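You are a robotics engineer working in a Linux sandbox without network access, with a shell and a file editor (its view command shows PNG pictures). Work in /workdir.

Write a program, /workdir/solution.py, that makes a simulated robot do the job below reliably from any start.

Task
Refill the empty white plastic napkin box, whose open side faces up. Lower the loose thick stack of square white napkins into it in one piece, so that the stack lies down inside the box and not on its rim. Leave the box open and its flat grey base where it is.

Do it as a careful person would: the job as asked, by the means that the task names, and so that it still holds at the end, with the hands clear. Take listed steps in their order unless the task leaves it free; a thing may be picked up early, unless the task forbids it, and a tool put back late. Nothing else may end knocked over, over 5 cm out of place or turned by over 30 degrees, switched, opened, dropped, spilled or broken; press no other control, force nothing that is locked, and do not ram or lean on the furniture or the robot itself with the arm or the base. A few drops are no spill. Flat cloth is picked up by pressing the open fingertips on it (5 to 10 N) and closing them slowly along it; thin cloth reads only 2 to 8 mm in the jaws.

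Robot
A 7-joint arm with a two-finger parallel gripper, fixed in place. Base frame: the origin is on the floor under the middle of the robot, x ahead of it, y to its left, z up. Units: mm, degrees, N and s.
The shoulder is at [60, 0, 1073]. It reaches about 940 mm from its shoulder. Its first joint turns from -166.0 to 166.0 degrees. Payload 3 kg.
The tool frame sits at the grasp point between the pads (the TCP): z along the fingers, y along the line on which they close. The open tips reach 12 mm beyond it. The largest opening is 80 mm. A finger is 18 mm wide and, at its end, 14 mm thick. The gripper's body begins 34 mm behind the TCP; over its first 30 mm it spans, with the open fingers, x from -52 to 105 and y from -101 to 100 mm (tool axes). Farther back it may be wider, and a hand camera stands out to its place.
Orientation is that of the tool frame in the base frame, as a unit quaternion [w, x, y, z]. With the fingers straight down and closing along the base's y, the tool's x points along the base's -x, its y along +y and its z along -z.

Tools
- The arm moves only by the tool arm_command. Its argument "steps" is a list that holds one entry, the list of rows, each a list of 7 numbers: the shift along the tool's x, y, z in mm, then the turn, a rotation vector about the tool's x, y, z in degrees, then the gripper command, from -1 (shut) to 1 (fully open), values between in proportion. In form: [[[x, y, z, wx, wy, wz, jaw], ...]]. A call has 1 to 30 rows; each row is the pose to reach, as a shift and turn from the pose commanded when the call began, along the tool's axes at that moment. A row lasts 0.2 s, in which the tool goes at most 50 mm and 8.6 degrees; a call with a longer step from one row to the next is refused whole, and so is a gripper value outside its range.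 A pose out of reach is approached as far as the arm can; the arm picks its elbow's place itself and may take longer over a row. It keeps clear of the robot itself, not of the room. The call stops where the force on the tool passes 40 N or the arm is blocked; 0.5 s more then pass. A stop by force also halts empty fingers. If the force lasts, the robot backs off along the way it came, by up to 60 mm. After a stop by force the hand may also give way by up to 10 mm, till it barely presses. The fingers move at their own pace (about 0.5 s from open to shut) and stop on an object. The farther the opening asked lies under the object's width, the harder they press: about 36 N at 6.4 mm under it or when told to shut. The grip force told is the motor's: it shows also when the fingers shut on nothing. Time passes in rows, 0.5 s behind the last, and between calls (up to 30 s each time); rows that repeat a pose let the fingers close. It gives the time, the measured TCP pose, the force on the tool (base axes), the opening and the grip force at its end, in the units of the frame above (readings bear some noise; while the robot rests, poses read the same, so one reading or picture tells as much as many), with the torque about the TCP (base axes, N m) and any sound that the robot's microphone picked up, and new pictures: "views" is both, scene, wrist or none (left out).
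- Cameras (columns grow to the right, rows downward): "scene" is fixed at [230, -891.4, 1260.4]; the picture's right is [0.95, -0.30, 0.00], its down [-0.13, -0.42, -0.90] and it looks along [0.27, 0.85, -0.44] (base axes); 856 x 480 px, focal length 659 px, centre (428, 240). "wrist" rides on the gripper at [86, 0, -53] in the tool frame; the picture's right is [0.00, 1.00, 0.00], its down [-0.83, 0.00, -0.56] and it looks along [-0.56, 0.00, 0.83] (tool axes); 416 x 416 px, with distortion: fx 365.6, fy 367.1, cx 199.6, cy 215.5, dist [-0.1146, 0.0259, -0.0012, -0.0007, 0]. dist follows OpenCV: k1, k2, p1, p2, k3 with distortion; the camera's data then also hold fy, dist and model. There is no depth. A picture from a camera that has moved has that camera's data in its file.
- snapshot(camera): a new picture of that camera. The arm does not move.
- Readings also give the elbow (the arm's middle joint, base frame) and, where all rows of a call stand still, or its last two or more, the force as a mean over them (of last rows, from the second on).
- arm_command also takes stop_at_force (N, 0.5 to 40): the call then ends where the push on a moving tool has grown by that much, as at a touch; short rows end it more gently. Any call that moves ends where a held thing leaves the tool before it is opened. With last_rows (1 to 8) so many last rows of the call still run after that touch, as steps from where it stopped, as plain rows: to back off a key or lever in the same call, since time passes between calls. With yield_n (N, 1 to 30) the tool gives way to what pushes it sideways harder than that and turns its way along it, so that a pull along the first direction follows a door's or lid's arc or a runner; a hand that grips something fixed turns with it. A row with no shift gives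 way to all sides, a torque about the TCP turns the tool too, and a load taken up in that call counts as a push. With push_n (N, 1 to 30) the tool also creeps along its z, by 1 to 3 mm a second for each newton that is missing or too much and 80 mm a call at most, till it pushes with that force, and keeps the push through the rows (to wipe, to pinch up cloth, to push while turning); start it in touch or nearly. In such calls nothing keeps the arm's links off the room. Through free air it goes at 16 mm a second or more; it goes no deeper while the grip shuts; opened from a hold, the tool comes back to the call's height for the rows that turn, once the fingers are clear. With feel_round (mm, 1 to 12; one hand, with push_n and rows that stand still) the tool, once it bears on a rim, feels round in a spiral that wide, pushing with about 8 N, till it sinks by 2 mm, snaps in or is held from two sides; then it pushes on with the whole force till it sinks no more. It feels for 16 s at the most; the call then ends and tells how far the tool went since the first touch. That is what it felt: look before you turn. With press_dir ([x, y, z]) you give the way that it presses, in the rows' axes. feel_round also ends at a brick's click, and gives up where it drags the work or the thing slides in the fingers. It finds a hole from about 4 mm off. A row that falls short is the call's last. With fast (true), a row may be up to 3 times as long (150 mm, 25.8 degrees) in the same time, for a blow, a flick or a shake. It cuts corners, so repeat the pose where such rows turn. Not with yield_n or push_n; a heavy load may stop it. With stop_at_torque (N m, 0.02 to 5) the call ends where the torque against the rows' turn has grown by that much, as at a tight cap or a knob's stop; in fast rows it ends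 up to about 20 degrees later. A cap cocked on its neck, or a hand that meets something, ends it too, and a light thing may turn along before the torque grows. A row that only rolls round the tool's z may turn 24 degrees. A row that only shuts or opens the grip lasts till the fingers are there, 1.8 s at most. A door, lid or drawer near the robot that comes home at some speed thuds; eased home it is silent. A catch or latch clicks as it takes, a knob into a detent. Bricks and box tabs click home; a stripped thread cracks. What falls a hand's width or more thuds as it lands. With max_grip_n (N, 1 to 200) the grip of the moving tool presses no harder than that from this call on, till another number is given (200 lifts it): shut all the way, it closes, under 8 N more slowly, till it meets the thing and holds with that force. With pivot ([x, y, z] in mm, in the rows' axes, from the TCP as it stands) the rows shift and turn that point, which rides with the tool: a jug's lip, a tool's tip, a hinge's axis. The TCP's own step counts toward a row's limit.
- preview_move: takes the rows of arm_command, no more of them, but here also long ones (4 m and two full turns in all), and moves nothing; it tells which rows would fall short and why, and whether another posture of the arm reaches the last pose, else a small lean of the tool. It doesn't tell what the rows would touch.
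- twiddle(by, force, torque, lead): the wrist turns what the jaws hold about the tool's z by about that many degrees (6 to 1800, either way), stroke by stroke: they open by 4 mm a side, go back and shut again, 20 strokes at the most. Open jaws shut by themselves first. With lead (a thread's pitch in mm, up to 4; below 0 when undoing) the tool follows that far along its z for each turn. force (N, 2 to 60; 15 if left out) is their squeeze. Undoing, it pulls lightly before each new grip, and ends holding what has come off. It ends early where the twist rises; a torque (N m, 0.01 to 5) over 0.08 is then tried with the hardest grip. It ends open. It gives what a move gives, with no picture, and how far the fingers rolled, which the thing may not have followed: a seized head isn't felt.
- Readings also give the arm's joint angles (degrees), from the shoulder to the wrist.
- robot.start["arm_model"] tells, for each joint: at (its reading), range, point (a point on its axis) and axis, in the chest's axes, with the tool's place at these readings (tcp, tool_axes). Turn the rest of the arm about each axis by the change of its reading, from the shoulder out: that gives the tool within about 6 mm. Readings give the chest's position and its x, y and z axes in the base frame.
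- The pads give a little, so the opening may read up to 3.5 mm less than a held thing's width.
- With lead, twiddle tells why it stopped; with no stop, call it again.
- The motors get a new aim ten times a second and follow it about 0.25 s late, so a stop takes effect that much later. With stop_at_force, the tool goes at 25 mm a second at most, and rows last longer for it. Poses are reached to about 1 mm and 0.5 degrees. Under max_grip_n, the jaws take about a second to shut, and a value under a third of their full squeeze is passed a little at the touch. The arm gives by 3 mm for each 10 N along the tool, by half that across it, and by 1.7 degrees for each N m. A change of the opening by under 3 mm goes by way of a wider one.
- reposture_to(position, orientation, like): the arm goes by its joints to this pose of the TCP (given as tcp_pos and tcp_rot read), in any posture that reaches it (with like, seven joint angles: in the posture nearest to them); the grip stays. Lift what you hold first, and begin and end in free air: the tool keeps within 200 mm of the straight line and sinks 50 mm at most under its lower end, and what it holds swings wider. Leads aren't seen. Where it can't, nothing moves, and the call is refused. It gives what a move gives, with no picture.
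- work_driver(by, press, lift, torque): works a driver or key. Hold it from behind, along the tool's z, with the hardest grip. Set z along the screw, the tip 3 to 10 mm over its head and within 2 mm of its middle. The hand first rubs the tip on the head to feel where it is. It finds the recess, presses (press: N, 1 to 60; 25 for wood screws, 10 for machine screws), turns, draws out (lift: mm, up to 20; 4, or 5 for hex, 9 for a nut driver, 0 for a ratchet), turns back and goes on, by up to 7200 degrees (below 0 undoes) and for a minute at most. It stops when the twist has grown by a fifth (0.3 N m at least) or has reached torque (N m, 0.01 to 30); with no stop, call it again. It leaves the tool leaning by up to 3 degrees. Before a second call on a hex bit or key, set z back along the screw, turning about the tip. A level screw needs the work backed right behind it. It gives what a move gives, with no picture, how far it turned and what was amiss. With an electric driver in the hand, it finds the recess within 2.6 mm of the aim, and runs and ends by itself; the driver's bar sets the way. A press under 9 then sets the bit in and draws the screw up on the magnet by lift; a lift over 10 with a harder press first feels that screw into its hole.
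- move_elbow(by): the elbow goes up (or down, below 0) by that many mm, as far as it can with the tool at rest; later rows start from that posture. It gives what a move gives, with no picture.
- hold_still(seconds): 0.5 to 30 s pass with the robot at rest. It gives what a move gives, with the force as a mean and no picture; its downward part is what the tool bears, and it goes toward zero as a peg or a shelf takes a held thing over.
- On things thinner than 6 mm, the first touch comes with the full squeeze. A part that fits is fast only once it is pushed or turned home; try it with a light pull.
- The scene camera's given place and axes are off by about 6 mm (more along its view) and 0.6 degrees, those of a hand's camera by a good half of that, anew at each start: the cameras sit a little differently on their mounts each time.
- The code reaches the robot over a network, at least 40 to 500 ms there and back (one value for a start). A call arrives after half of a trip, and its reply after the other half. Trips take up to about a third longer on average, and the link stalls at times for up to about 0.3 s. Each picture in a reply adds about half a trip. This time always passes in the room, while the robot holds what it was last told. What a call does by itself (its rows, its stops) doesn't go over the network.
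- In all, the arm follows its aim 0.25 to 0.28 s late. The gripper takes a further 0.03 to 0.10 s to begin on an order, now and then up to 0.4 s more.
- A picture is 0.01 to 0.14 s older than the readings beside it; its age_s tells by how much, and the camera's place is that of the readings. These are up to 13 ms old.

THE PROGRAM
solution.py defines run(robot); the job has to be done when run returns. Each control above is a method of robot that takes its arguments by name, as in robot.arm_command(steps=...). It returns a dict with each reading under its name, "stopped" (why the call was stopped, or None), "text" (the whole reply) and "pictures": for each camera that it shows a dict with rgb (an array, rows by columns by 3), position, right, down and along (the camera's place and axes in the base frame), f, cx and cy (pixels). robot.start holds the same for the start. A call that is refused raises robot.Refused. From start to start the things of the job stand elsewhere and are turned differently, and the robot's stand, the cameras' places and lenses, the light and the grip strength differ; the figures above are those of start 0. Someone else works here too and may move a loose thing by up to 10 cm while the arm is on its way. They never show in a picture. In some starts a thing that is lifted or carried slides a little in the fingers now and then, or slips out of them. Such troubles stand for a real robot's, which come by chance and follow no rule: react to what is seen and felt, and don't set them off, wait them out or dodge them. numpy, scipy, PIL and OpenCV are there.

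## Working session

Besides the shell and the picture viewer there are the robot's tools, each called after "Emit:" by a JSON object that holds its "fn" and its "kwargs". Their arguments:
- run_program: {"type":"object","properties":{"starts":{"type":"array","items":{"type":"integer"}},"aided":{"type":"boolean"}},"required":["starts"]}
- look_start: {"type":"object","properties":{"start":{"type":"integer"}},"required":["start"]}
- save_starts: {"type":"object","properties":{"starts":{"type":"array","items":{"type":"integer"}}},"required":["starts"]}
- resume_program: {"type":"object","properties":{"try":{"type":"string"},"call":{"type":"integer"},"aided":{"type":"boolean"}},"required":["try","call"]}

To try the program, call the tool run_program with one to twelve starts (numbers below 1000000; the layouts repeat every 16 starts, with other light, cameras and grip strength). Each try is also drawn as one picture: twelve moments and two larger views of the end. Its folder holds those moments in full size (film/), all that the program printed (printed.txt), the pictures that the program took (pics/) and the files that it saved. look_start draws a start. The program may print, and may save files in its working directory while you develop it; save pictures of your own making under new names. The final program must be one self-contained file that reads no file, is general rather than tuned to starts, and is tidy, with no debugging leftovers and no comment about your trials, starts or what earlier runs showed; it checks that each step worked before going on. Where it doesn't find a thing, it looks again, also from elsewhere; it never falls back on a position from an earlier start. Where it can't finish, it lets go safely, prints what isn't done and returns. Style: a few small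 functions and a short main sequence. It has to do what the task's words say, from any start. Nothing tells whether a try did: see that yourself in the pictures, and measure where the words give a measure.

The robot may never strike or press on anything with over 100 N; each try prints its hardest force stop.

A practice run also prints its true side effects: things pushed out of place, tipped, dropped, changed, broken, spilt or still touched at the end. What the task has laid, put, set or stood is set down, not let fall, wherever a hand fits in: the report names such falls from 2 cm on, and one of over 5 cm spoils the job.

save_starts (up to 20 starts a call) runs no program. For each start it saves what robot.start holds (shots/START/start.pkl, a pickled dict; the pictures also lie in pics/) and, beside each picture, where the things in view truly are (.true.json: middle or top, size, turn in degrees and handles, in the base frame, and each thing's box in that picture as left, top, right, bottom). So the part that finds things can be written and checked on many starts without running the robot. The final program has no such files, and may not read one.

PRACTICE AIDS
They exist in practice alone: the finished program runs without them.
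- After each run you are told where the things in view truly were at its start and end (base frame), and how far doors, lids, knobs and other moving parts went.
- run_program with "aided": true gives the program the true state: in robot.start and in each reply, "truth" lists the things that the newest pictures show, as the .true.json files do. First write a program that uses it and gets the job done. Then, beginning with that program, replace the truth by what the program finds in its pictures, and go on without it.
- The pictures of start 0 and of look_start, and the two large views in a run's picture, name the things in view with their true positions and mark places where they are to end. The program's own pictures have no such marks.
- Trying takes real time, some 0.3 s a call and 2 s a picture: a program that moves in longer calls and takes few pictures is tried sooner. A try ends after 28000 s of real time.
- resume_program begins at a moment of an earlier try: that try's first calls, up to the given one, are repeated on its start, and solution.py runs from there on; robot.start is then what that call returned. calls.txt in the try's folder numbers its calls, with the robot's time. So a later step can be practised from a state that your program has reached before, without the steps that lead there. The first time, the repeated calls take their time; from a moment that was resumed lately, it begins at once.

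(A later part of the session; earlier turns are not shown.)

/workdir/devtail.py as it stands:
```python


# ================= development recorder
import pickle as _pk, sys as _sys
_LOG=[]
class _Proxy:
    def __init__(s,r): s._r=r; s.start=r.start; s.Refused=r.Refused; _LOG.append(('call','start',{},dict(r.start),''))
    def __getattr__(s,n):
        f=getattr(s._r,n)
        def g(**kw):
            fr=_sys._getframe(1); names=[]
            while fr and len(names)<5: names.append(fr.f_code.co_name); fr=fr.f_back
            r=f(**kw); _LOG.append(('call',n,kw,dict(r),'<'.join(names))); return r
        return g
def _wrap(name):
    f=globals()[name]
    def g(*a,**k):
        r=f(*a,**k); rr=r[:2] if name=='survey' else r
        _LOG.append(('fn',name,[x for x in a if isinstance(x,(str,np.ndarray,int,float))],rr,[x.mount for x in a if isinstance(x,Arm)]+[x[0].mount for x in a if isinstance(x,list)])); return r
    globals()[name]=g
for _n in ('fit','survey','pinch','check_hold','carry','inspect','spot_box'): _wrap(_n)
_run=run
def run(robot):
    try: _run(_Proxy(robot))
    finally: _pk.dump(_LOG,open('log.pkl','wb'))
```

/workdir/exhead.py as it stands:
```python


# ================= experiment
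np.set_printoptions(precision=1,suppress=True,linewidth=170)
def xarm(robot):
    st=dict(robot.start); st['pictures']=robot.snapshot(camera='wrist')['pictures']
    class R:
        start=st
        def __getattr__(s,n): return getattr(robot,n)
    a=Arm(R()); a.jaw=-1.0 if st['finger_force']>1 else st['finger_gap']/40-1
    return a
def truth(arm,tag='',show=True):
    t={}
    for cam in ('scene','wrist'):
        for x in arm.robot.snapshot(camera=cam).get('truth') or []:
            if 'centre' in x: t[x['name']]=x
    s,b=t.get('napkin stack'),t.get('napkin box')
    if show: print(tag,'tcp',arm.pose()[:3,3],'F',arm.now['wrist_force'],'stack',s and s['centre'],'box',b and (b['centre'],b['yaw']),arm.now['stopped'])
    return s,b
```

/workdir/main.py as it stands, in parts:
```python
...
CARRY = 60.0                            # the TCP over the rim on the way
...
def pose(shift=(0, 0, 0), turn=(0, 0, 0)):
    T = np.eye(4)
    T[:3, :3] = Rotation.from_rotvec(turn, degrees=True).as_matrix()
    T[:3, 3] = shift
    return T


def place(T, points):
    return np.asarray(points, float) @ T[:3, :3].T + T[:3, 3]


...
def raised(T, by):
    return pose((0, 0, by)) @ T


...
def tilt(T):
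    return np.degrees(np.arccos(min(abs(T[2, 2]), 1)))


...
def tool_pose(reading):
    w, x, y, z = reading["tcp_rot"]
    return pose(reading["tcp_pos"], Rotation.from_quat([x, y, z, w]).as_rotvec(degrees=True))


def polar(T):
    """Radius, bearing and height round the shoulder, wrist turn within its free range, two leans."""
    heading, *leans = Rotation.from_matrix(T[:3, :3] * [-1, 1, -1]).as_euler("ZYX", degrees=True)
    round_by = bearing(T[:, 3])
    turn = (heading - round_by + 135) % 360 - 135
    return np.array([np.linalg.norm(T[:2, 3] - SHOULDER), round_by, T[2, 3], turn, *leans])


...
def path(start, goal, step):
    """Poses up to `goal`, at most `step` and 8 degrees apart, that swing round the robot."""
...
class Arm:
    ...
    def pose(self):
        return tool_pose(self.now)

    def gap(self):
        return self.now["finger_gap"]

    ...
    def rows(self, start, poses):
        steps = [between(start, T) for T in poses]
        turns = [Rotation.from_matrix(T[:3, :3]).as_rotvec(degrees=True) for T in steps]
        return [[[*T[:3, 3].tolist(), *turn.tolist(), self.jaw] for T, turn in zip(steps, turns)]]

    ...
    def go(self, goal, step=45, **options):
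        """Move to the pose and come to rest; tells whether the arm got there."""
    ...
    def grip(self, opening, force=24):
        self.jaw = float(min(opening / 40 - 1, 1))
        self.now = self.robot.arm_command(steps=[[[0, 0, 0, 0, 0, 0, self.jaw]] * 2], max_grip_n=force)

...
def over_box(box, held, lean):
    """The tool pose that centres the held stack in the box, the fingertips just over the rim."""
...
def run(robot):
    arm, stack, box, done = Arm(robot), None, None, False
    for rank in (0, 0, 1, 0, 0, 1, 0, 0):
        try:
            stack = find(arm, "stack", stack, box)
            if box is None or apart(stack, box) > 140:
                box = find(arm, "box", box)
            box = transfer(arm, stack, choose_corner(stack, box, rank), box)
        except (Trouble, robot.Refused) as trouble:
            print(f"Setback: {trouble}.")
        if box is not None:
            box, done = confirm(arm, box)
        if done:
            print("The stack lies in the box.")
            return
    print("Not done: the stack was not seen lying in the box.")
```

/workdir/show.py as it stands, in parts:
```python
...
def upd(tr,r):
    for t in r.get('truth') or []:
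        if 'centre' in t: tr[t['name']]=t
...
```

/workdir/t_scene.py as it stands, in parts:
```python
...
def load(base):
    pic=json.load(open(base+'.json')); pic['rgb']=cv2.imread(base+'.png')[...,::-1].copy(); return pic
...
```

Emit:
{"fn": "run_program", "kwargs": {"starts": [0,1,566014,3,4,6,7,8,10,12,15,9], "aided": true}}

```text
start 0: the program ran to its end; ended at 93 s after 93 calls; force stops 0; side effects: none; picture: runs/034_start0/film.png
truly, at the start (base frame, mm): napkin stack middle [520.0, -100.0, 767.0]; napkin box top [499.0, -327.0, 753.0], turned -65.0 degrees; napkin box middle [499.0, -327.0, 780.0], turned -65.0 degrees
truly, at the end (base frame, mm): napkin stack middle [502.0, -330.0, 769.0]; napkin box top [505.0, -330.0, 753.0], turned -65.0 degrees; napkin box middle [505.0, -330.0, 780.0], turned -65.0 degrees
   pivot at 12 N gap 24.1 in tool [-51.7  -0.3  43.3] tcp [ 440.4 -305.4  869.4] F [0.0, -0.4, -1.0] stack [489.0, -323.0, 826.0] box ([498.0, -327.0, 780.0], -65.0) None
Setback: the stack has slipped in the fingers.
     lower True gap 23.9 tcp [ 440.9 -306.4  852.9] F [-0.1, -0.1, 0.8] stack [496.0, -326.0, 822.0] box ([498.0, -327.0, 780.0], -65.0) None
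     lower True gap 23.9 tcp [ 440.1 -306.6  832.3] F [-1.4, -0.4, 0.1] stack [494.0, -326.0, 797.0] box ([494.0, -326.0, 780.0], -64.0) None
     lower True gap 17.8 tcp [ 447.1 -308.   826.6] F [-0.3, 0.1, -1.3] stack [504.0, -329.0, 792.0] box ([503.0, -329.0, 780.0], -64.0) None
The stack lies in the box.

start 1: the program ran to its end; ended at 87 s after 89 calls; force stops 0; side effects: none; picture: runs/034_start1/film.png
truly, at the start (base frame, mm): napkin stack middle [438.0, 368.0, 767.0]
truly, at the end (base frame, mm): napkin stack middle [583.0, 168.0, 769.0]; napkin box top [585.0, 170.0, 753.0], turned -99.0 degrees; napkin box middle [585.0, 170.0, 780.0], turned -99.0 degrees
   pivot at 14 N gap 23.7 in tool [-52.4  -0.6  43.3] tcp [531.9 131.2 868.5] F [-0.4, 1.1, 0.1] stack [574.0, 162.0, 825.0] box ([579.0, 166.0, 780.0], -98.0) None
Setback: the stack has slipped in the fingers.
     lower True gap 23.7 tcp [530.4 130.4 853.6] F [-1.4, 0.0, 0.4] stack [577.0, 165.0, 822.0] box ([579.0, 166.0, 780.0], -98.0) None
     lower True gap 23.3 tcp [529.7 129.9 833.7] F [0.0, -0.5, -0.1] stack [575.0, 163.0, 798.0] box ([575.0, 163.0, 780.0], -98.0) None
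     lower True gap 17.4 tcp [533.5 133.7 825.2] F [0.0, 0.2, 0.0] stack [583.0, 169.0, 790.0] box ([583.0, 169.0, 780.0], -98.0) None
The stack lies in the box.

start 566014: the program ran to its end; ended at 113 s after 75 calls; force stops 0; side effects: none; picture: runs/034_start566014/film.png
truly, at the start (base frame, mm): napkin stack middle [368.0, 368.0, 767.0]; napkin box top [511.0, 114.0, 753.0], turned 48.0 degrees; napkin box middle [511.0, 114.0, 780.0], turned 48.0 degrees
truly, at the end (base frame, mm): napkin stack middle [506.0, 113.0, 769.0]; napkin box top [510.0, 114.0, 753.0], turned 47.0 degrees; napkin box middle [510.0, 114.0, 780.0], turned 47.0 degrees
   pivot at 14 N gap 0.0 in tool [-58.2   0.7 103.1] tcp [447.8 111.4 872.1] F [0.2, 0.3, -0.7] stack [506.0, 113.0, 769.0] box ([510.0, 114.0, 780.0], 47.0) None
Setback: the stack has slipped in the fingers.
The stack lies in the box.

start 3: the program ran to its end; ended at 94 s after 100 calls; force stops 0; side effects: none; picture: runs/034_start3/film.png
truly, at the start (base frame, mm): napkin stack middle [368.0, 368.0, 767.0]; napkin wrapper middle [247.0, 655.0, 769.0]
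truly, at the end (base frame, mm): napkin stack middle [587.0, 265.0, 769.0]; napkin box top [589.0, 265.0, 753.0], turned 56.0 degrees; napkin box middle [589.0, 265.0, 780.0], turned 56.0 degrees; napkin box base middle [596.0, 596.0, 757.0], turned -43.0 degrees
   pivot at 10 N gap 23.6 in tool [-51.7  -0.   43.7] tcp [519.1 253.3 870.8] F [0.1, -0.2, -0.7] stack [570.0, 262.0, 827.0] box ([580.0, 262.0, 780.0], 55.0) None
Setback: the stack has slipped in the fingers.
     lower True gap 23.6 tcp [522.1 252.1 853.6] F [-0.1, 0.0, 1.1] stack [580.0, 262.0, 822.0] box ([580.0, 262.0, 780.0], 55.0) None
     lower True gap 23.6 tcp [521.2 252.6 832.3] F [-0.3, 0.1, 0.0] stack [577.0, 262.0, 798.0] box ([577.0, 262.0, 780.0], 55.0) None
     lower True gap 16.5 tcp [526.4 254.1 824.7] F [-0.6, 0.1, 0.6] stack [587.0, 265.0, 791.0] box ([586.0, 265.0, 780.0], 56.0) None
The stack lies in the box.

start 4: the program ran to its end; ended at 96 s after 99 calls; force stops 0; side effects: none; picture: runs/034_start4/film.png
truly, at the start (base frame, mm): napkin stack middle [332.0, -474.0, 767.0]
truly, at the end (base frame, mm): napkin stack middle [392.0, -784.0, 769.0]; napkin box top [392.0, -785.0, 753.0], turned 144.0 degrees; napkin box middle [392.0, -785.0, 780.0], turned 144.0 degrees; napkin box base middle [561.0, -702.0, 757.0], turned -133.0 degrees
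   pivot at 13 N gap 23.4 in tool [-52.6  -0.5  42.4] tcp [ 383.5 -718.3  868.5] F [0.8, 0.0, -0.6] stack [393.0, -770.0, 826.0] box ([393.0, -779.0, 780.0], 146.0) None
Setback: the stack has slipped in the fingers.
     lower True gap 18.6 tcp [ 382.4 -721.3  853.8] F [0.1, -0.7, 0.1] stack [393.0, -778.0, 813.0] box ([392.0, -776.0, 780.0], 145.0) None
     lower True gap 18.6 tcp [ 381.  -721.1  832.4] F [1.3, 0.0, 0.2] stack [392.0, -780.0, 797.0] box ([392.0, -780.0, 780.0], 145.0) None
     lower True gap 18.5 tcp [ 383.  -721.5  823.8] F [-0.8, -0.1, 0.5] stack [392.0, -782.0, 791.0] box ([393.0, -782.0, 780.0], 143.0) None
The stack lies in the box.

start 6: the program ran to its end; ended at 95 s after 103 calls; force stops 0; side effects: none; picture: runs/034_start6/film.png
truly, at the start (base frame, mm): napkin stack middle [438.0, 368.0, 767.0]; napkin box top [643.0, 289.0, 753.0], turned 138.0 degrees; napkin box middle [643.0, 289.0, 780.0], turned 138.0 degrees
truly, at the end (base frame, mm): napkin stack middle [645.0, 289.0, 769.0]; napkin box top [647.0, 289.0, 753.0], turned 140.0 degrees; napkin box middle [647.0, 289.0, 780.0], turned 140.0 degrees; napkin box base middle [666.0, 596.0, 757.0], turned -43.0 degrees
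   pivot at 10 N gap 23.4 in tool [-51.7   0.1  44.1] tcp [579.7 285.5 871.5] F [0.1, 0.8, 0.2] stack [631.0, 288.0, 827.0] box ([642.0, 289.0, 780.0], 138.0) None
Setback: the stack has slipped in the fingers.
     lower True gap 23.4 tcp [582.7 285.8 854.8] F [-0.1, -0.8, 0.1] stack [641.0, 289.0, 822.0] box ([642.0, 289.0, 780.0], 138.0) None
     lower True gap 21.2 tcp [582.4 284.6 853.4] F [-0.3, -0.1, 0.0] stack [642.0, 290.0, 821.0] box ([641.0, 290.0, 780.0], 139.0) None
     lower True gap 19.0 tcp [582.2 284.9 833.3] F [-0.8, -0.6, 0.0] stack [645.0, 290.0, 805.0] box ([643.0, 290.0, 780.0], 140.0) None
     lower True gap 19.0 tcp [586.9 286.4 825.4] F [0.3, 1.2, -0.9] stack [646.0, 290.0, 791.0] box ([646.0, 289.0, 780.0], 140.0) None
The stack lies in the box.

start 7: the program ran to its end; ended at 90 s after 100 calls; force stops 0; side effects: none; picture: runs/034_start7/film.png
truly, at the start (base frame, mm): napkin stack middle [403.0, 332.0, 767.0]; napkin box top [564.0, 232.0, 753.0], turned -32.0 degrees; napkin box middle [564.0, 232.0, 780.0], turned -32.0 degrees
truly, at the end (base frame, mm): napkin stack middle [565.0, 232.0, 769.0]; napkin box top [566.0, 232.0, 753.0], turned -32.0 degrees; napkin box middle [566.0, 232.0, 780.0], turned -32.0 degrees; napkin box base middle [631.0, 560.0, 757.0], turned -43.0 degrees
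   pivot at 10 N gap 24.2 in tool [-51.8   0.3  44.5] tcp [503.7 217.5 870.4] F [-0.1, 0.3, -0.6] stack [554.0, 229.0, 826.0] box ([563.0, 232.0, 780.0], -32.0) None
Setback: the stack has slipped in the fingers.
     lower True gap 23.5 tcp [504.  217.7 854.3] F [0.4, 0.1, 0.5] stack [561.0, 231.0, 822.0] box ([563.0, 232.0, 780.0], -32.0) None
     lower True gap 23.5 tcp [504.5 217.8 833.7] F [-1.4, -0.4, 0.1] stack [559.0, 231.0, 798.0] box ([559.0, 231.0, 780.0], -31.0) None
     lower True gap 23.6 tcp [509.8 220.2 826.5] F [0.1, 0.1, 0.7] stack [563.0, 232.0, 791.0] box ([562.0, 232.0, 780.0], -32.0) None
The stack lies in the box.

start 8: the program ran to its end; ended at 95 s after 107 calls; force stops 0; side effects: none; picture: runs/034_start8/film.png
truly, at the start (base frame, mm): napkin stack middle [438.0, 368.0, 767.0]; napkin box top [561.0, 218.0, 753.0], turned 34.0 degrees; napkin box middle [561.0, 218.0, 780.0], turned 34.0 degrees
truly, at the end (base frame, mm): napkin stack middle [564.0, 226.0, 769.0]; napkin box top [564.0, 224.0, 753.0], turned 42.0 degrees; napkin box middle [564.0, 224.0, 780.0], turned 42.0 degrees; napkin box base middle [666.0, 596.0, 757.0], turned -43.0 degrees
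   pivot at 9.5 N gap 23.7 in tool [-50.2   0.1  45. ] tcp [500.9 231.3 872. ] F [0.4, -0.7, 0.7] stack [550.0, 221.0, 827.0] box ([560.0, 218.0, 780.0], 34.0) None
Setback: the stack has slipped in the fingers.
     lower True gap 19.9 tcp [501.7 231.7 854.6] F [-0.7, -1.0, -0.3] stack [559.0, 226.0, 816.0] box ([561.0, 222.0, 780.0], 36.0) None
     lower True gap 19.8 tcp [500.8 229.8 853.2] F [-0.7, 0.1, 0.8] stack [558.0, 225.0, 815.0] box ([561.0, 222.0, 780.0], 36.0) None
     lower True gap 19.8 tcp [501.6 228.8 831.7] F [0.0, -0.4, -0.2] stack [560.0, 223.0, 797.0] box ([560.0, 223.0, 780.0], 42.0) None
     lower True gap 19.9 tcp [506.1 230.9 824.5] F [-0.4, -0.4, 0.0] stack [563.0, 225.0, 789.0] box ([562.0, 224.0, 780.0], 42.0) None
The stack lies in the box.

start 10: the program ran to its end; ended at 100 s after 91 calls; force stops 0; side effects: none; picture: runs/034_start10/film.png
truly, at the start (base frame, mm): napkin stack middle [570.0, -100.0, 767.0]; napkin box top [503.0, -389.0, 753.0], turned 83.0 degrees; napkin box middle [503.0, -389.0, 780.0], turned 83.0 degrees
truly, at the end (base frame, mm): napkin stack middle [505.0, -390.0, 769.0]; napkin box top [506.0, -392.0, 753.0], turned 83.0 degrees; napkin box middle [506.0, -392.0, 780.0], turned 83.0 degrees
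   pivot at 13 N gap 23.3 in tool [-50.9   0.5  44.8] tcp [ 463.5 -339.8  871.7] F [0.7, 0.1, 0.2] stack [495.0, -380.0, 827.0] box ([502.0, -388.0, 780.0], 83.0) None
Setback: the stack has slipped in the fingers.
     lower True gap 20.5 tcp [ 465.4 -340.1  853.7] F [-0.8, -0.2, -0.4] stack [505.0, -382.0, 817.0] box ([504.0, -386.0, 780.0], 85.0) None
     lower True gap 19.1 tcp [ 465.  -339.5  832.5] F [-0.8, 0.3, -0.4] stack [502.0, -387.0, 797.0] box ([502.0, -387.0, 780.0], 84.0) None
     lower True gap 18.6 tcp [ 469.5 -343.   824.9] F [-0.8, -0.6, 0.8] stack [506.0, -390.0, 791.0] box ([505.0, -390.0, 780.0], 83.0) None
The stack lies in the box.

start 12: the program ran to its end; ended at 127 s after 101 calls; force stops 0; side effects: none; picture: runs/034_start12/film.png
truly, at the start (base frame, mm): napkin stack middle [403.0, 403.0, 767.0]; napkin box top [618.0, 335.0, 753.0], turned -147.0 degrees; napkin wrapper middle [282.0, 690.0, 769.0]
truly, at the end (base frame, mm): napkin stack middle [621.0, 336.0, 769.0]; napkin box top [622.0, 335.0, 753.0], turned -147.0 degrees; napkin box middle [622.0, 335.0, 780.0], turned -147.0 degrees; napkin box base middle [631.0, 631.0, 757.0], turned -43.0 degrees
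   pivot at 10 N gap 23.7 in tool [-52.3   1.4  43.9] tcp [555.7 349.  871. ] F [-0.2, -0.6, 0.1] stack [607.0, 339.0, 827.0] box ([617.0, 336.0, 780.0], -147.0) None
Setback: the stack has slipped in the fingers.
     lower True gap 20.5 tcp [558.4 348.2 854.4] F [0.1, -0.2, 0.3] stack [615.0, 342.0, 816.0] box ([617.0, 339.0, 780.0], -145.0) None
     lower True gap 20.4 tcp [559.6 347.7 831.4] F [-0.4, -0.4, -0.5] stack [618.0, 340.0, 796.0] box ([618.0, 340.0, 780.0], -139.0) None
     lower True gap 16.7 tcp [562.1 348.9 827.2] F [-0.6, 0.2, -1.0] stack [621.0, 336.0, 791.0] box ([620.0, 335.0, 780.0], -147.0) None
The stack lies in the box.

start 15: the program ran to its end; ended at 103 s after 98 calls; force stops 0; side effects: none; picture: runs/034_start15/film.png
truly, at the start (base frame, mm): napkin stack middle [520.0, -100.0, 767.0]; napkin box top [356.0, -251.0, 753.0], turned -84.0 degrees; napkin box middle [356.0, -251.0, 780.0], turned -84.0 degrees
truly, at the end (base frame, mm): napkin stack middle [356.0, -251.0, 769.0]; napkin box top [359.0, -253.0, 753.0], turned -83.0 degrees; napkin box middle [359.0, -253.0, 780.0], turned -83.0 degrees
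   pivot at 12 N gap 24.4 in tool [-52.4   0.   43. ] tcp [ 307.6 -209.9  870.2] F [-0.3, -1.3, -0.3] stack [348.0, -243.0, 827.0] box ([355.0, -250.0, 780.0], -84.0) None
Setback: the stack has slipped in the fingers.
     lower True gap 24.5 tcp [ 307.9 -211.2  854.8] F [0.4, -0.6, 0.3] stack [353.0, -248.0, 823.0] box ([355.0, -250.0, 780.0], -84.0) None
     lower True gap 24.4 tcp [ 307.7 -213.1  853. ] F [-0.2, -0.2, 1.3] stack [354.0, -250.0, 822.0] box ([355.0, -250.0, 780.0], -84.0) None
     lower True gap 24.4 tcp [ 308.2 -211.9  854.1] F [0.9, 0.0, 0.3] stack [354.0, -249.0, 823.0] box ([355.0, -250.0, 780.0], -84.0) None
     lower True gap 22.0 tcp [ 307.9 -212.7  833.4] F [0.3, 0.8, -1.1] stack [355.0, -248.0, 799.0] box ([355.0, -248.0, 780.0], -80.0) None
     lower True gap 19.0 tcp [ 311.2 -213.8  825.6] F [-0.6, -0.9, 0.1] stack [358.0, -252.0, 792.0] box ([357.0, -252.0, 780.0], -83.0) None
The stack lies in the box.

start 9: the program ran to its end; ended at 95 s after 90 calls; force stops 0; side effects: none; picture: runs/034_start9/film.png
truly, at the start (base frame, mm): napkin stack middle [438.0, 438.0, 767.0]
truly, at the end (base frame, mm): napkin stack middle [702.0, 497.0, 769.0]; napkin box top [704.0, 498.0, 753.0], turned -142.0 degrees; napkin box middle [704.0, 498.0, 780.0], turned -142.0 degrees; napkin box base middle [666.0, 666.0, 757.0], turned -43.0 degrees
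   pivot at 10 N gap 0.0 in tool [-65.1   2.  100.3] tcp [695.2 433.4 870. ] F [0.4, -0.1, -0.6] stack [702.0, 497.0, 769.0] box ([704.0, 498.0, 780.0], -142.0) None
Setback: the stack has slipped in the fingers.
The stack lies in the box.
```

```bash
cd /workdir && cat > ex_hang2.py <<'E'

_F={'done':False}
_lift=lift
def sagged(arm):
    s,b=truth(arm,show=False)
    return place(np.linalg.inv(arm.pose()),s['centre']) if s else None
def lift(arm,pinched,box):
    r=_lift(arm,pinched,box)
    if not _F['done']:
        _F['done']=True
        goal=raised(over_box(box,r,0),CARRY-14); p=path(arm.pose(),goal,20); arm.go(p[min(2,len(p)-1)],21)
        for f in (17,15,14,13,12,11,10,9.5,9,8.5,8,7):
            arm.grip(0,f); q=sagged(arm)
            if q is None or q[2]>27 or arm.gap()<15: break
        arm.grip(0); truth(arm,f'   pivot at {f} N gap {arm.gap()} in tool {sagged(arm)}')
    return r
_put=put_back
def put_back(arm,t):
    truth(arm,'   before'); _put(arm,t); truth(arm,f'   put back gap {arm.gap()}')
E
sed 's/for rank in (0, 0, 1, 0, 0, 1, 0, 0)/for rank in (0, 1, 0, 1, 0, 1, 0, 1)/' main.py | cat - exhead.py ex_hang2.py devtail.py > solution.py && python3 -c "import solution" && grep -n "for rank" solution.py
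```

```text
619:    for rank in (0, 1, 0, 1, 0, 1, 0, 1):
```

Emit:
{"fn": "run_program", "kwargs": {"starts": [0,1,2,3,4,5,6,7,9,10,14,15], "aided": true}}

```text
start 0: the program ran to its end; ended at 180 s after 154 calls; force stops 0; side effects: none; picture: runs/035_start0/film.png
truly, at the start (base frame, mm): napkin stack middle [520.0, -100.0, 767.0]; napkin box top [499.0, -327.0, 753.0], turned -65.0 degrees; napkin box middle [499.0, -327.0, 780.0], turned -65.0 degrees
truly, at the end (base frame, mm): napkin stack middle [495.0, -327.0, 769.0]; napkin box top [497.0, -328.0, 753.0], turned -65.0 degrees; napkin box middle [497.0, -328.0, 780.0], turned -65.0 degrees
   pivot at 12 N gap 23.8 in tool [-42.    0.6  54.4] tcp [ 478.8 -111.5  870.8] F [-0.1, -0.4, -1.3] stack [513.0, -135.0, 816.0] box ([499.0, -327.0, 780.0], -65.0) None
Setback: the stack has slipped in the fingers.
   before tcp [ 474.4 -181.2  869.9] F [0.0, 0.0, -0.5] stack [511.0, -201.0, 815.0] box ([499.0, -328.0, 780.0], -65.0) None
   put back gap 16.3 tcp [472.4 -62.2 783.9] F [-0.7, -0.9, -0.2] stack [525.0, -106.0, 768.0] box ([499.0, -328.0, 780.0], -65.0) None
The stack lies in the box.

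start 1: the program ran to its end; ended at 168 s after 152 calls; force stops 0; side effects: none; picture: runs/035_start1/film.png
truly, at the start (base frame, mm): napkin stack middle [438.0, 368.0, 767.0]
truly, at the end (base frame, mm): napkin stack middle [597.0, 146.0, 769.0]; napkin box top [597.0, 147.0, 753.0], turned -98.0 degrees; napkin box middle [597.0, 147.0, 780.0], turned -98.0 degrees
   pivot at 11 N gap 24.4 in tool [-42.1  -0.   53.5] tcp [417.  322.  869.6] F [0.3, 0.1, -0.6] stack [458.0, 331.0, 816.0] box ([580.0, 167.0, 780.0], -98.0) None
Setback: the stack has slipped in the fingers.
   before tcp [475.3 249.9 870.6] F [-0.5, 0.1, -0.5] stack [514.0, 266.0, 816.0] box ([595.0, 147.0, 780.0], -99.0) None
   put back gap 16.1 tcp [377.1 361.2 782.4] F [-0.1, -0.5, 0.1] stack [445.0, 368.0, 767.0] box ([595.0, 147.0, 780.0], -99.0) None
The stack lies in the box.

start 2: the program ran to its end; ended at 204 s after 149 calls; force stops 0; side effects: none; picture: runs/035_start2/film.png
truly, at the start (base frame, mm): napkin stack middle [438.0, 368.0, 767.0]
truly, at the end (base frame, mm): napkin stack middle [727.0, 363.0, 769.0]; napkin box top [729.0, 363.0, 753.0], turned -143.0 degrees; napkin box middle [729.0, 363.0, 780.0], turned -143.0 degrees; napkin box base middle [666.0, 596.0, 757.0], turned -43.0 degrees
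   pivot at 10 N gap 0.0 in tool [-73.1   5.7 102.1] tcp [490.5 324.9 869.8] F [0.0, 0.1, 0.4] stack [504.0, 396.0, 767.0] box ([730.0, 362.0, 780.0], -144.0) None
Setback: the stack has slipped in the fingers.
The stack lies in the box.

start 3: the program ran to its end; ended at 173 s after 156 calls; force stops 0; side effects: none; picture: runs/035_start3/film.png
truly, at the start (base frame, mm): napkin stack middle [368.0, 368.0, 767.0]; napkin wrapper middle [247.0, 655.0, 769.0]
truly, at the end (base frame, mm): napkin stack middle [583.0, 264.0, 769.0]; napkin box top [584.0, 264.0, 753.0], turned 59.0 degrees; napkin box middle [584.0, 264.0, 780.0], turned 59.0 degrees; napkin box base middle [596.0, 596.0, 757.0], turned -43.0 degrees
   pivot at 10 N gap 23.8 in tool [-42.8  -0.2  53.7] tcp [353.8 350.3 870. ] F [-0.4, -0.3, 0.5] stack [396.0, 355.0, 816.0] box ([582.0, 263.0, 780.0], 55.0) None
Setback: the stack has slipped in the fingers.
   before tcp [416.7 323.7 870.2] F [0.1, -0.1, -0.1] stack [458.0, 329.0, 816.0] box ([582.0, 263.0, 780.0], 55.0) None
   put back gap 16.7 tcp [307.1 361.6 781.8] F [0.5, -0.9, 0.4] stack [374.0, 370.0, 767.0] box ([582.0, 263.0, 780.0], 55.0) None
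The stack lies in the box.

start 4: the program ran to its end; ended at 184 s after 173 calls; force stops 0; side effects: none; picture: runs/035_start4/film.png
truly, at the start (base frame, mm): napkin stack middle [332.0, -474.0, 767.0]
truly, at the end (base frame, mm): napkin stack middle [394.0, -780.0, 769.0]; napkin box top [394.0, -781.0, 753.0], turned 147.0 degrees; napkin box middle [394.0, -781.0, 780.0], turned 147.0 degrees; napkin box base middle [561.0, -702.0, 757.0], turned -133.0 degrees
   pivot at 9 N gap 24.0 in tool [-42.3  -0.3  53.8] tcp [ 343.2 -468.3  870. ] F [-0.1, 0.2, -0.8] stack [348.0, -510.0, 816.0] box ([393.0, -781.0, 780.0], 146.0) None
Setback: the stack has slipped in the fingers.
   before tcp [ 368.4 -581.2  869.5] F [0.3, -0.4, -0.3] stack [374.0, -623.0, 816.0] box ([393.0, -781.0, 780.0], 146.0) None
   put back gap 16.4 tcp [ 325.9 -413.9  781.3] F [-0.2, 0.2, 0.7] stack [333.0, -482.0, 768.0] box ([393.0, -781.0, 780.0], 146.0) None
The stack lies in the box.

start 5: the program ran to its end; ended at 326 s after 205 calls; force stops 0; side effects: none; picture: runs/035_start5/film.png
truly, at the start (base frame, mm): napkin stack middle [403.0, 332.0, 767.0]; napkin wrapper middle [283.0, 619.0, 769.0]
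truly, at the end (base frame, mm): napkin stack middle [807.0, 147.0, 769.0]; napkin box top [807.0, 146.0, 753.0], turned 159.0 degrees; napkin box middle [807.0, 146.0, 780.0], turned 159.0 degrees; standing paper napkin middle [1018.0, -29.0, 840.0]; full napkin box middle [1018.0, -28.0, 785.0], turned -37.0 degrees; full napkin box base middle [1018.0, -28.0, 757.0], turned -37.0 degrees; salt shaker middle [1146.0, 156.0, 794.0], turned -45.0 degrees
   pivot at 9 N gap 16.2 in tool [-46.9  -1.2  56.3] tcp [458.2 265.8 870.7] F [0.6, -0.2, -0.3] stack [463.0, 312.0, 814.0] box ([803.0, 146.0, 780.0], 157.0) None
Setback: the stack has slipped in the fingers.
   before tcp [535.3 247.7 869.7] F [1.4, -0.2, 0.4] stack [553.0, 291.0, 814.0] box ([803.0, 146.0, 780.0], 157.0) None
   put back gap 12.4 tcp [411.3 271.7 781.8] F [-0.1, -0.6, -0.5] stack [406.0, 343.0, 768.0] box ([803.0, 146.0, 780.0], 157.0) None
Setback: the corner is not well pinched.
The stack lies in the box.

start 6: the program ran to its end; ended at 175 s after 159 calls; force stops 0; side effects: none; picture: runs/035_start6/film.png
truly, at the start (base frame, mm): napkin stack middle [438.0, 368.0, 767.0]; napkin box top [643.0, 289.0, 753.0], turned 138.0 degrees; napkin box middle [643.0, 289.0, 780.0], turned 138.0 degrees
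truly, at the end (base frame, mm): napkin stack middle [645.0, 289.0, 769.0]; napkin box top [645.0, 290.0, 753.0], turned 141.0 degrees; napkin box middle [645.0, 290.0, 780.0], turned 141.0 degrees; napkin box base middle [666.0, 596.0, 757.0], turned -43.0 degrees
   pivot at 10 N gap 23.4 in tool [-43.1   0.4  52.1] tcp [429.3 352.8 868.3] F [-0.8, -0.8, 0.0] stack [472.0, 357.0, 816.0] box ([643.0, 289.0, 780.0], 138.0) None
Setback: the stack has slipped in the fingers.
   before tcp [463.2 343.  870.1] F [-0.1, -0.4, 0.1] stack [505.0, 347.0, 816.0] box ([643.0, 289.0, 780.0], 138.0) None
   put back gap 20.2 tcp [379.5 360.  782.3] F [0.7, 0.3, 0.3] stack [445.0, 367.0, 768.0] box ([643.0, 289.0, 780.0], 138.0) None
The stack lies in the box.

start 7: the program ran to its end; ended at 169 s after 158 calls; force stops 0; side effects: none; picture: runs/035_start7/film.png
truly, at the start (base frame, mm): napkin stack middle [403.0, 332.0, 767.0]; napkin box top [564.0, 232.0, 753.0], turned -32.0 degrees; napkin box middle [564.0, 232.0, 780.0], turned -32.0 degrees
truly, at the end (base frame, mm): napkin stack middle [562.0, 229.0, 769.0]; napkin box top [563.0, 230.0, 753.0], turned -32.0 degrees; napkin box middle [563.0, 230.0, 780.0], turned -32.0 degrees; napkin box base middle [631.0, 560.0, 757.0], turned -43.0 degrees
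   pivot at 10 N gap 24.3 in tool [-42.2  -0.4  54.2] tcp [388.6 304.5 870.5] F [-0.2, 0.9, -0.2] stack [430.0, 310.0, 816.0] box ([564.0, 232.0, 780.0], -32.0) None
Setback: the stack has slipped in the fingers.
   before tcp [403.5 296.9 870.5] F [0.1, 0.0, 0.2] stack [444.0, 304.0, 816.0] box ([564.0, 232.0, 780.0], -32.0) None
   put back gap 14.9 tcp [341.8 324.6 783.2] F [-0.5, -0.4, 0.5] stack [409.0, 332.0, 768.0] box ([564.0, 232.0, 780.0], -32.0) None
The stack lies in the box.

start 9: the program ran to its end; ended at 183 s after 169 calls; force stops 0; side effects: none; picture: runs/035_start9/film.png
truly, at the start (base frame, mm): napkin stack middle [438.0, 438.0, 767.0]
truly, at the end (base frame, mm): napkin stack middle [704.0, 499.0, 769.0]; napkin box top [705.0, 500.0, 753.0], turned -142.0 degrees; napkin box middle [705.0, 500.0, 780.0], turned -142.0 degrees; napkin box base middle [666.0, 666.0, 757.0], turned -43.0 degrees
   pivot at 7 N gap 0.0 in tool [-71.5   8.7 101.7] tcp [496.8 396.9 869.3] F [0.6, 0.1, -1.2] stack [484.0, 467.0, 767.0] box ([704.0, 498.0, 780.0], -142.0) None
Setback: the stack has slipped in the fingers.
The stack lies in the box.

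start 10: the program ran to its end; ended at 191 s after 153 calls; force stops 0; side effects: none; picture: runs/035_start10/film.png
truly, at the start (base frame, mm): napkin stack middle [570.0, -100.0, 767.0]; napkin box top [503.0, -389.0, 753.0], turned 83.0 degrees; napkin box middle [503.0, -389.0, 780.0], turned 83.0 degrees
truly, at the end (base frame, mm): napkin stack middle [504.0, -390.0, 769.0]; napkin box top [505.0, -391.0, 753.0], turned 84.0 degrees; napkin box middle [505.0, -391.0, 780.0], turned 84.0 degrees
   pivot at 10 N gap 22.9 in tool [-42.6   0.3  53.6] tcp [ 523.6 -114.2  869.5] F [-0.2, 0.5, -0.5] stack [556.0, -142.0, 816.0] box ([503.0, -389.0, 780.0], 83.0) None
Setback: the stack has slipped in the fingers.
   before tcp [ 511.2 -218.9  868.7] F [-0.5, -0.1, -0.4] stack [541.0, -249.0, 816.0] box ([503.0, -389.0, 780.0], 83.0) None
   put back gap 18.2 tcp [521.6 -62.2 781. ] F [0.2, -0.8, -0.4] stack [574.0, -104.0, 768.0] box ([503.0, -389.0, 780.0], 83.0) None
The stack lies in the box.

start 14: the program ran to its end; ended at 284 s after 208 calls; force stops 0; side effects: none; picture: runs/035_start14/film.png
truly, at the start (base frame, mm): napkin stack middle [368.0, 368.0, 767.0]; napkin box top [511.0, 114.0, 753.0], turned 48.0 degrees; napkin box middle [511.0, 114.0, 780.0], turned 48.0 degrees
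truly, at the end (base frame, mm): napkin stack middle [509.0, 108.0, 769.0]; napkin box top [511.0, 109.0, 753.0], turned 51.0 degrees; napkin box middle [511.0, 109.0, 780.0], turned 51.0 degrees
   pivot at 12 N gap 0.0 in tool [-71.5   5.4 103.1] tcp [404.1 261.7 870.5] F [-0.1, -0.5, -0.4] stack [420.0, 331.0, 767.0] box ([511.0, 114.0, 780.0], 48.0) None
Setback: the stack has slipped in the fingers.
Setback: the stack has slipped in the fingers.
   before tcp [470.8 170.2 870.4] F [-0.8, 0.2, -0.2] stack [498.0, 214.0, 818.0] box ([510.0, 110.0, 780.0], 50.0) None
   put back gap 15.7 tcp [482.7 327.9 781.6] F [-0.3, -0.4, 0.8] stack [414.0, 330.0, 767.0] box ([510.0, 110.0, 780.0], 50.0) None
The stack lies in the box.

start 15: the program ran to its end; ended at 296 s after 228 calls; force stops 0; side effects: none; picture: runs/035_start15/film.png
truly, at the start (base frame, mm): napkin stack middle [520.0, -100.0, 767.0]; napkin box top [356.0, -251.0, 753.0], turned -84.0 degrees; napkin box middle [356.0, -251.0, 780.0], turned -84.0 degrees
truly, at the end (base frame, mm): napkin stack middle [306.0, -273.0, 769.0]; napkin box top [309.0, -273.0, 753.0], turned -95.0 degrees; napkin box middle [309.0, -273.0, 780.0], turned -95.0 degrees
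   pivot at 10 N gap 24.3 in tool [-41.8  -0.3  54.1] tcp [ 440.9 -107.5  870.2] F [0.2, -0.7, -0.2] stack [473.0, -134.0, 816.0] box ([356.0, -251.0, 780.0], -84.0) None
Setback: the stack has slipped in the fingers.
   before tcp [ 403.  -147.2  870. ] F [0.0, 0.2, 0.3] stack [437.0, -173.0, 816.0] box ([333.0, -262.0, 780.0], -76.0) None
   put back gap 12.7 tcp [472.3 -61.5 781.4] F [0.3, 0.1, 0.3] stack [528.0, -106.0, 768.0] box ([331.0, -262.0, 780.0], -74.0) None
Setback: the stack has slipped in the fingers.
   before tcp [ 314.1 -271.1  983.2] F [0.1, -0.1, -0.6] stack [340.0, -295.0, 922.0] box ([309.0, -271.0, 780.0], -96.0) None
   put back gap 15.6 tcp [568.6 -59.3 780.6] F [0.1, -0.5, 1.6] stack [526.0, -113.0, 767.0] box ([309.0, -271.0, 780.0], -96.0) None
The stack lies in the box.
```

```bash
cd /workdir && cp main.py solution.py; cat > t27.py <<'E'
from show import *
for d in sorted(sum((glob.glob('runs/'+p+'*') for p in sys.argv[1:]),[])):
    L=pickle.load(open(d+'/log.pkl','rb')); rows=[];tr={};first=None
    for e in L:
        if e[0]=='call':
            upd(tr,e[3])
            if e[1] in('arm_command','start'):
                now=e[3]
                if e[2].get('max_grip_n')==7 and 'pinch' in e[4]:
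                    t=tr['napkin stack']; T=tool_pose(now); q=place(np.linalg.inv(T),t['centre'])
                    rows.append(f"t{now['t']:4.0f} turn {polar(T)[3]:4.0f} z {T[2,3]:.1f} lean {polar(T)[4:]} before {q} soft {now['finger_gap']}")
                elif rows and e[2].get('max_grip_n')==24 and 'pinch' in e[4] and 'hard' not in rows[-1]: rows[-1]+=f" hard {now['finger_gap']}/{now['finger_force']:.0f}:"
                if rows and now.get('stopped') and 'left' in now['stopped'] and 'lower' not in e[4]: rows[-1]+=' LEFT'
                if rows and e[2].get('max_grip_n')==6: rows[-1]+=' lowered'
                if rows and 'put_back' in e[4] and 'PB' not in rows[-1]: rows[-1]+=' PB'
        elif e[1]=='check_hold': rows[-1]+=f" {tilt(e[3]):.0f}/{now['finger_gap']:.1f}"
    for i,r in enumerate(rows): print(d[5:].ljust(12),i,r)
E
python3 t27.py 035 033_start1
```

```text
033_start1   0 t  48 turn  -42 z 780.5 lean [ 0.5 -0.2] before [-63.1  -0.   13. ] soft 30.6 hard 25.8/20: 6/25.7 5/25.7 5/25.6 8/25.6 PB
033_start1   1 t 136 turn  -43 z 778.8 lean [ 0.1 -0.3] before [-63.7   0.6  11.7] soft 29.3 hard 24.6/21: 0/24.6 LEFT
033_start1   2 t 198 turn -112 z 779.2 lean [-0.5 -0.2] before [-63.1  -0.2  12.8] soft 32.1 hard 26.7/20: PB
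033_start1   3 t 262 turn  -19 z 779.0 lean [ 0.1 -0.5] before [-63.6   0.5  11.9] soft 29.6 hard 25.1/21: 3/25.1 0/24.8 LEFT
033_start1   4 t 380 turn  -85 z 779.7 lean [-0.1  0. ] before [-63.8   0.   12.8] soft 31.9 hard 27.1/20: 7/26.6 PB
033_start1   5 t 582 turn  -84 z 778.0 lean [-0.   0.3] before [-72.3  -1.2  11. ] soft 15.4 hard 12.9/20:
033_start1   6 t 694 turn  -84 z 777.9 lean [-0.4 -0.2] before [-71.8  -0.8  11.3] soft 15.5 hard 13.0/17:
033_start10  0 t  47 turn  -31 z 779.5 lean [-0.4 -0.5] before [-63.2  -0.1  12.9] soft 31.7 hard 25.3/23: 6/25.2 4/25.2 6/25.2 7/25.2 PB
033_start10  1 t 156 turn  -31 z 779.0 lean [ 0.  -0.3] before [-63.9  -0.2  12. ] soft 30.3 hard 24.6/24: 3/24.3 2/24.5 4/24.5 4/24.5 lowered
033_start11  0 t  54 turn   58 z 779.3 lean [0.3 0.3] before [-62.9   0.5  12. ] soft 32.5 hard 27.2/21: 4/26.9 5/26.8 5/26.9 LEFT
033_start12  0 t  57 turn  -48 z 780.2 lean [ 0.3 -0.4] before [-63.2   0.8  12.9] soft 30.8 hard 26.1/18: 6/25.3 4/25.3 5/25.3 PB
033_start12  1 t 174 turn  -47 z 780.2 lean [ 0.1 -0.5] before [-64.3   0.5  13. ] soft 29.4 hard 24.4/20: 3/24.0 1/24.0 1/24.0 1/24.0 lowered
033_start13  0 t  47 turn   52 z 778.2 lean [ 0.7 -0.1] before [-63.1   1.5  10.5] soft 31.9 hard 26.8/21: 2/26.8 3/26.7 7/26.1 3/25.6 LEFT
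033_start16  0 t  44 turn  -30 z 779.5 lean [ 0.  -0.3] before [-62.8  -0.2  12.5] soft 31.0 hard 26.7/18: 6/25.8 4/25.8 6/25.6 PB
033_start16  1 t 136 turn  -29 z 778.8 lean [-0.   0.3] before [-63.    0.3  11.8] soft 30.2 hard 25.0/21: 4/25.0 2/25.0 LEFT
035_start0   0 t  47 turn  -30 z 780.6 lean [ 0.6 -0.4] before [-63.6   0.3  13. ] soft 31.3 hard 26.3/19: 6/26.3 PB
035_start0   1 t 140 turn -122 z 778.1 lean [0.2 0.2] before [-62.6  -0.4  10.9] soft 30.6 hard 27.0/20: 4/27.0 4/27.2 6/27.2 6/27.2 6/27.2 lowered
035_start1   0 t  46 turn  -42 z 779.6 lean [ 0.4 -0.2] before [-62.7  -0.3  12.2] soft 30.6 hard 26.2/20: 6/25.7 PB
035_start1   1 t 135 turn   57 z 779.9 lean [0.1 0.5] before [-63.3   0.2  12.7] soft 32.7 hard 27.3/20: 3/27.1 7/27.0 8/26.8 8/26.8 lowered
035_start10  0 t  48 turn  -31 z 779.0 lean [ 0.1 -0.4] before [-63.1  -0.5  11.9] soft 31.8 hard 25.4/23: 6/25.5 PB
035_start10  1 t 150 turn   70 z 779.1 lean [ 0.3 -0. ] before [-62.5   0.1  11.8] soft 32.5 hard 27.1/23: 3/26.9 9/26.4 9/25.9 9/25.9 lowered
035_start14  0 t  57 turn   52 z 779.3 lean [0.3 0. ] before [-62.6   0.8  11.9] soft 32.9 hard 27.1/21: 2/27.1 LEFT
035_start14  1 t 146 turn  140 z 778.8 lean [0.2 0.7] before [-62.8  -0.7  11.5] soft 32.9 hard 27.6/20: 4/27.6 5/27.5 8/27.5 PB
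035_start14  2 t 240 turn  -50 z 780.7 lean [-0.  -0.7] before [-63.1  -0.4  13.7] soft 30.5 hard 26.2/20: 7/26.2 7/26.2 7/26.1 7/26.1 lowered
035_start15  0 t  48 turn  -30 z 779.2 lean [ 0.1 -0.3] before [-63.4   0.4  12. ] soft 31.4 hard 26.3/20: 6/26.3 PB
035_start15  1 t 152 turn -122 z 778.9 lean [-0.1  0.5] before [-63.   -0.2  12. ] soft 32.2 hard 26.9/20: 4/26.9 6/26.6 12/24.2 4/22.0 PB
035_start15  2 t 255 turn  -29 z 778.9 lean [-0.1  0.1] before [-64.    0.8  12. ] soft 29.2 hard 24.9/20: 2/24.6 0/24.6 0/24.6 1/24.6 1/24.6 lowered
035_start2   0 t  58 turn   58 z 778.7 lean [0.4 0.3] before [-62.7  -0.1  11.3] soft 32.1 hard 27.4/20: 3/26.9 LEFT
035_start2   1 t 156 turn  -53 z 780.3 lean [ 0.2 -0.1] before [-62.5  -0.4  13.1] soft 31.4 hard 25.6/22: 6/25.5 5/25.5 5/25.1 4/25.1 lowered
035_start3   0 t  47 turn  -49 z 779.5 lean [ 0.6 -0.2] before [-63.4  -0.6  11.9] soft 31.6 hard 26.1/22: 6/25.8 PB
035_start3   1 t 138 turn   54 z 779.0 lean [-0.   0.2] before [-62.7   0.4  12. ] soft 32.4 hard 27.4/21: 3/27.4 9/26.5 9/26.4 9/26.4 lowered
035_start4   0 t  46 turn  -27 z 779.0 lean [0.2 0.1] before [-63.3   0.3  11.7] soft 31.5 hard 26.2/21: 6/25.7 PB
035_start4   1 t 142 turn   72 z 778.6 lean [-0.   0.1] before [-62.5   0.7  11.6] soft 31.9 hard 27.4/20: 3/26.9 8/26.4 5/26.5 5/26.5 lowered
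035_start5   0 t  62 turn   58 z 780.5 lean [0.2 0.3] before [-63.3  -0.1  13.2] soft 32.5 hard 27.2/19: 3/27.0 PB
035_start5   1 t 197 turn  -46 z 779.7 lean [0.3 0.1] before [-59.4   0.7  12.3] soft 38.4 hard 15.8/4: LEFT
035_start5   2 t 272 turn   55 z 778.7 lean [0.3 0. ] before [-63.2   0.8  11.3] soft 32.4 hard 27.4/18: 2/26.7 5/26.8 8/26.2 7/25.9 7/25.9 lowered
035_start6   0 t  45 turn  -42 z 778.5 lean [ 0.  -0.5] before [-62.8  -0.2  11.5] soft 32.0 hard 26.6/18: 6/25.8 PB
035_start6   1 t 137 turn   58 z 779.3 lean [0.1 0.2] before [-62.8   0.5  12.2] soft 32.0 hard 27.6/18: 3/26.8 7/26.7 6/25.7 7/25.7 lowered
035_start7   0 t  46 turn  -43 z 779.6 lean [ 0.4 -0.3] before [-63.3  -0.1  12.2] soft 30.7 hard 26.4/20: 6/25.6 PB
035_start7   1 t 133 turn -132 z 778.2 lean [-0.2  0.5] before [-63.   -0.5  11.4] soft 31.1 hard 27.1/20: 2/26.5 7/26.5 7/26.4 7/26.4 lowered
035_start9   0 t  52 turn   52 z 779.4 lean [0.4 0.1] before [-62.9   0.5  12. ] soft 32.9 hard 27.2/20: 3/27.1 LEFT
035_start9   1 t 145 turn   64 z 779.7 lean [-0.1 -0.1] before [-63.1   0.3  12.8] soft 32.6 hard 27.7/19: 4/27.7 5/27.3 7/27.2 7/27.2 lowered
```

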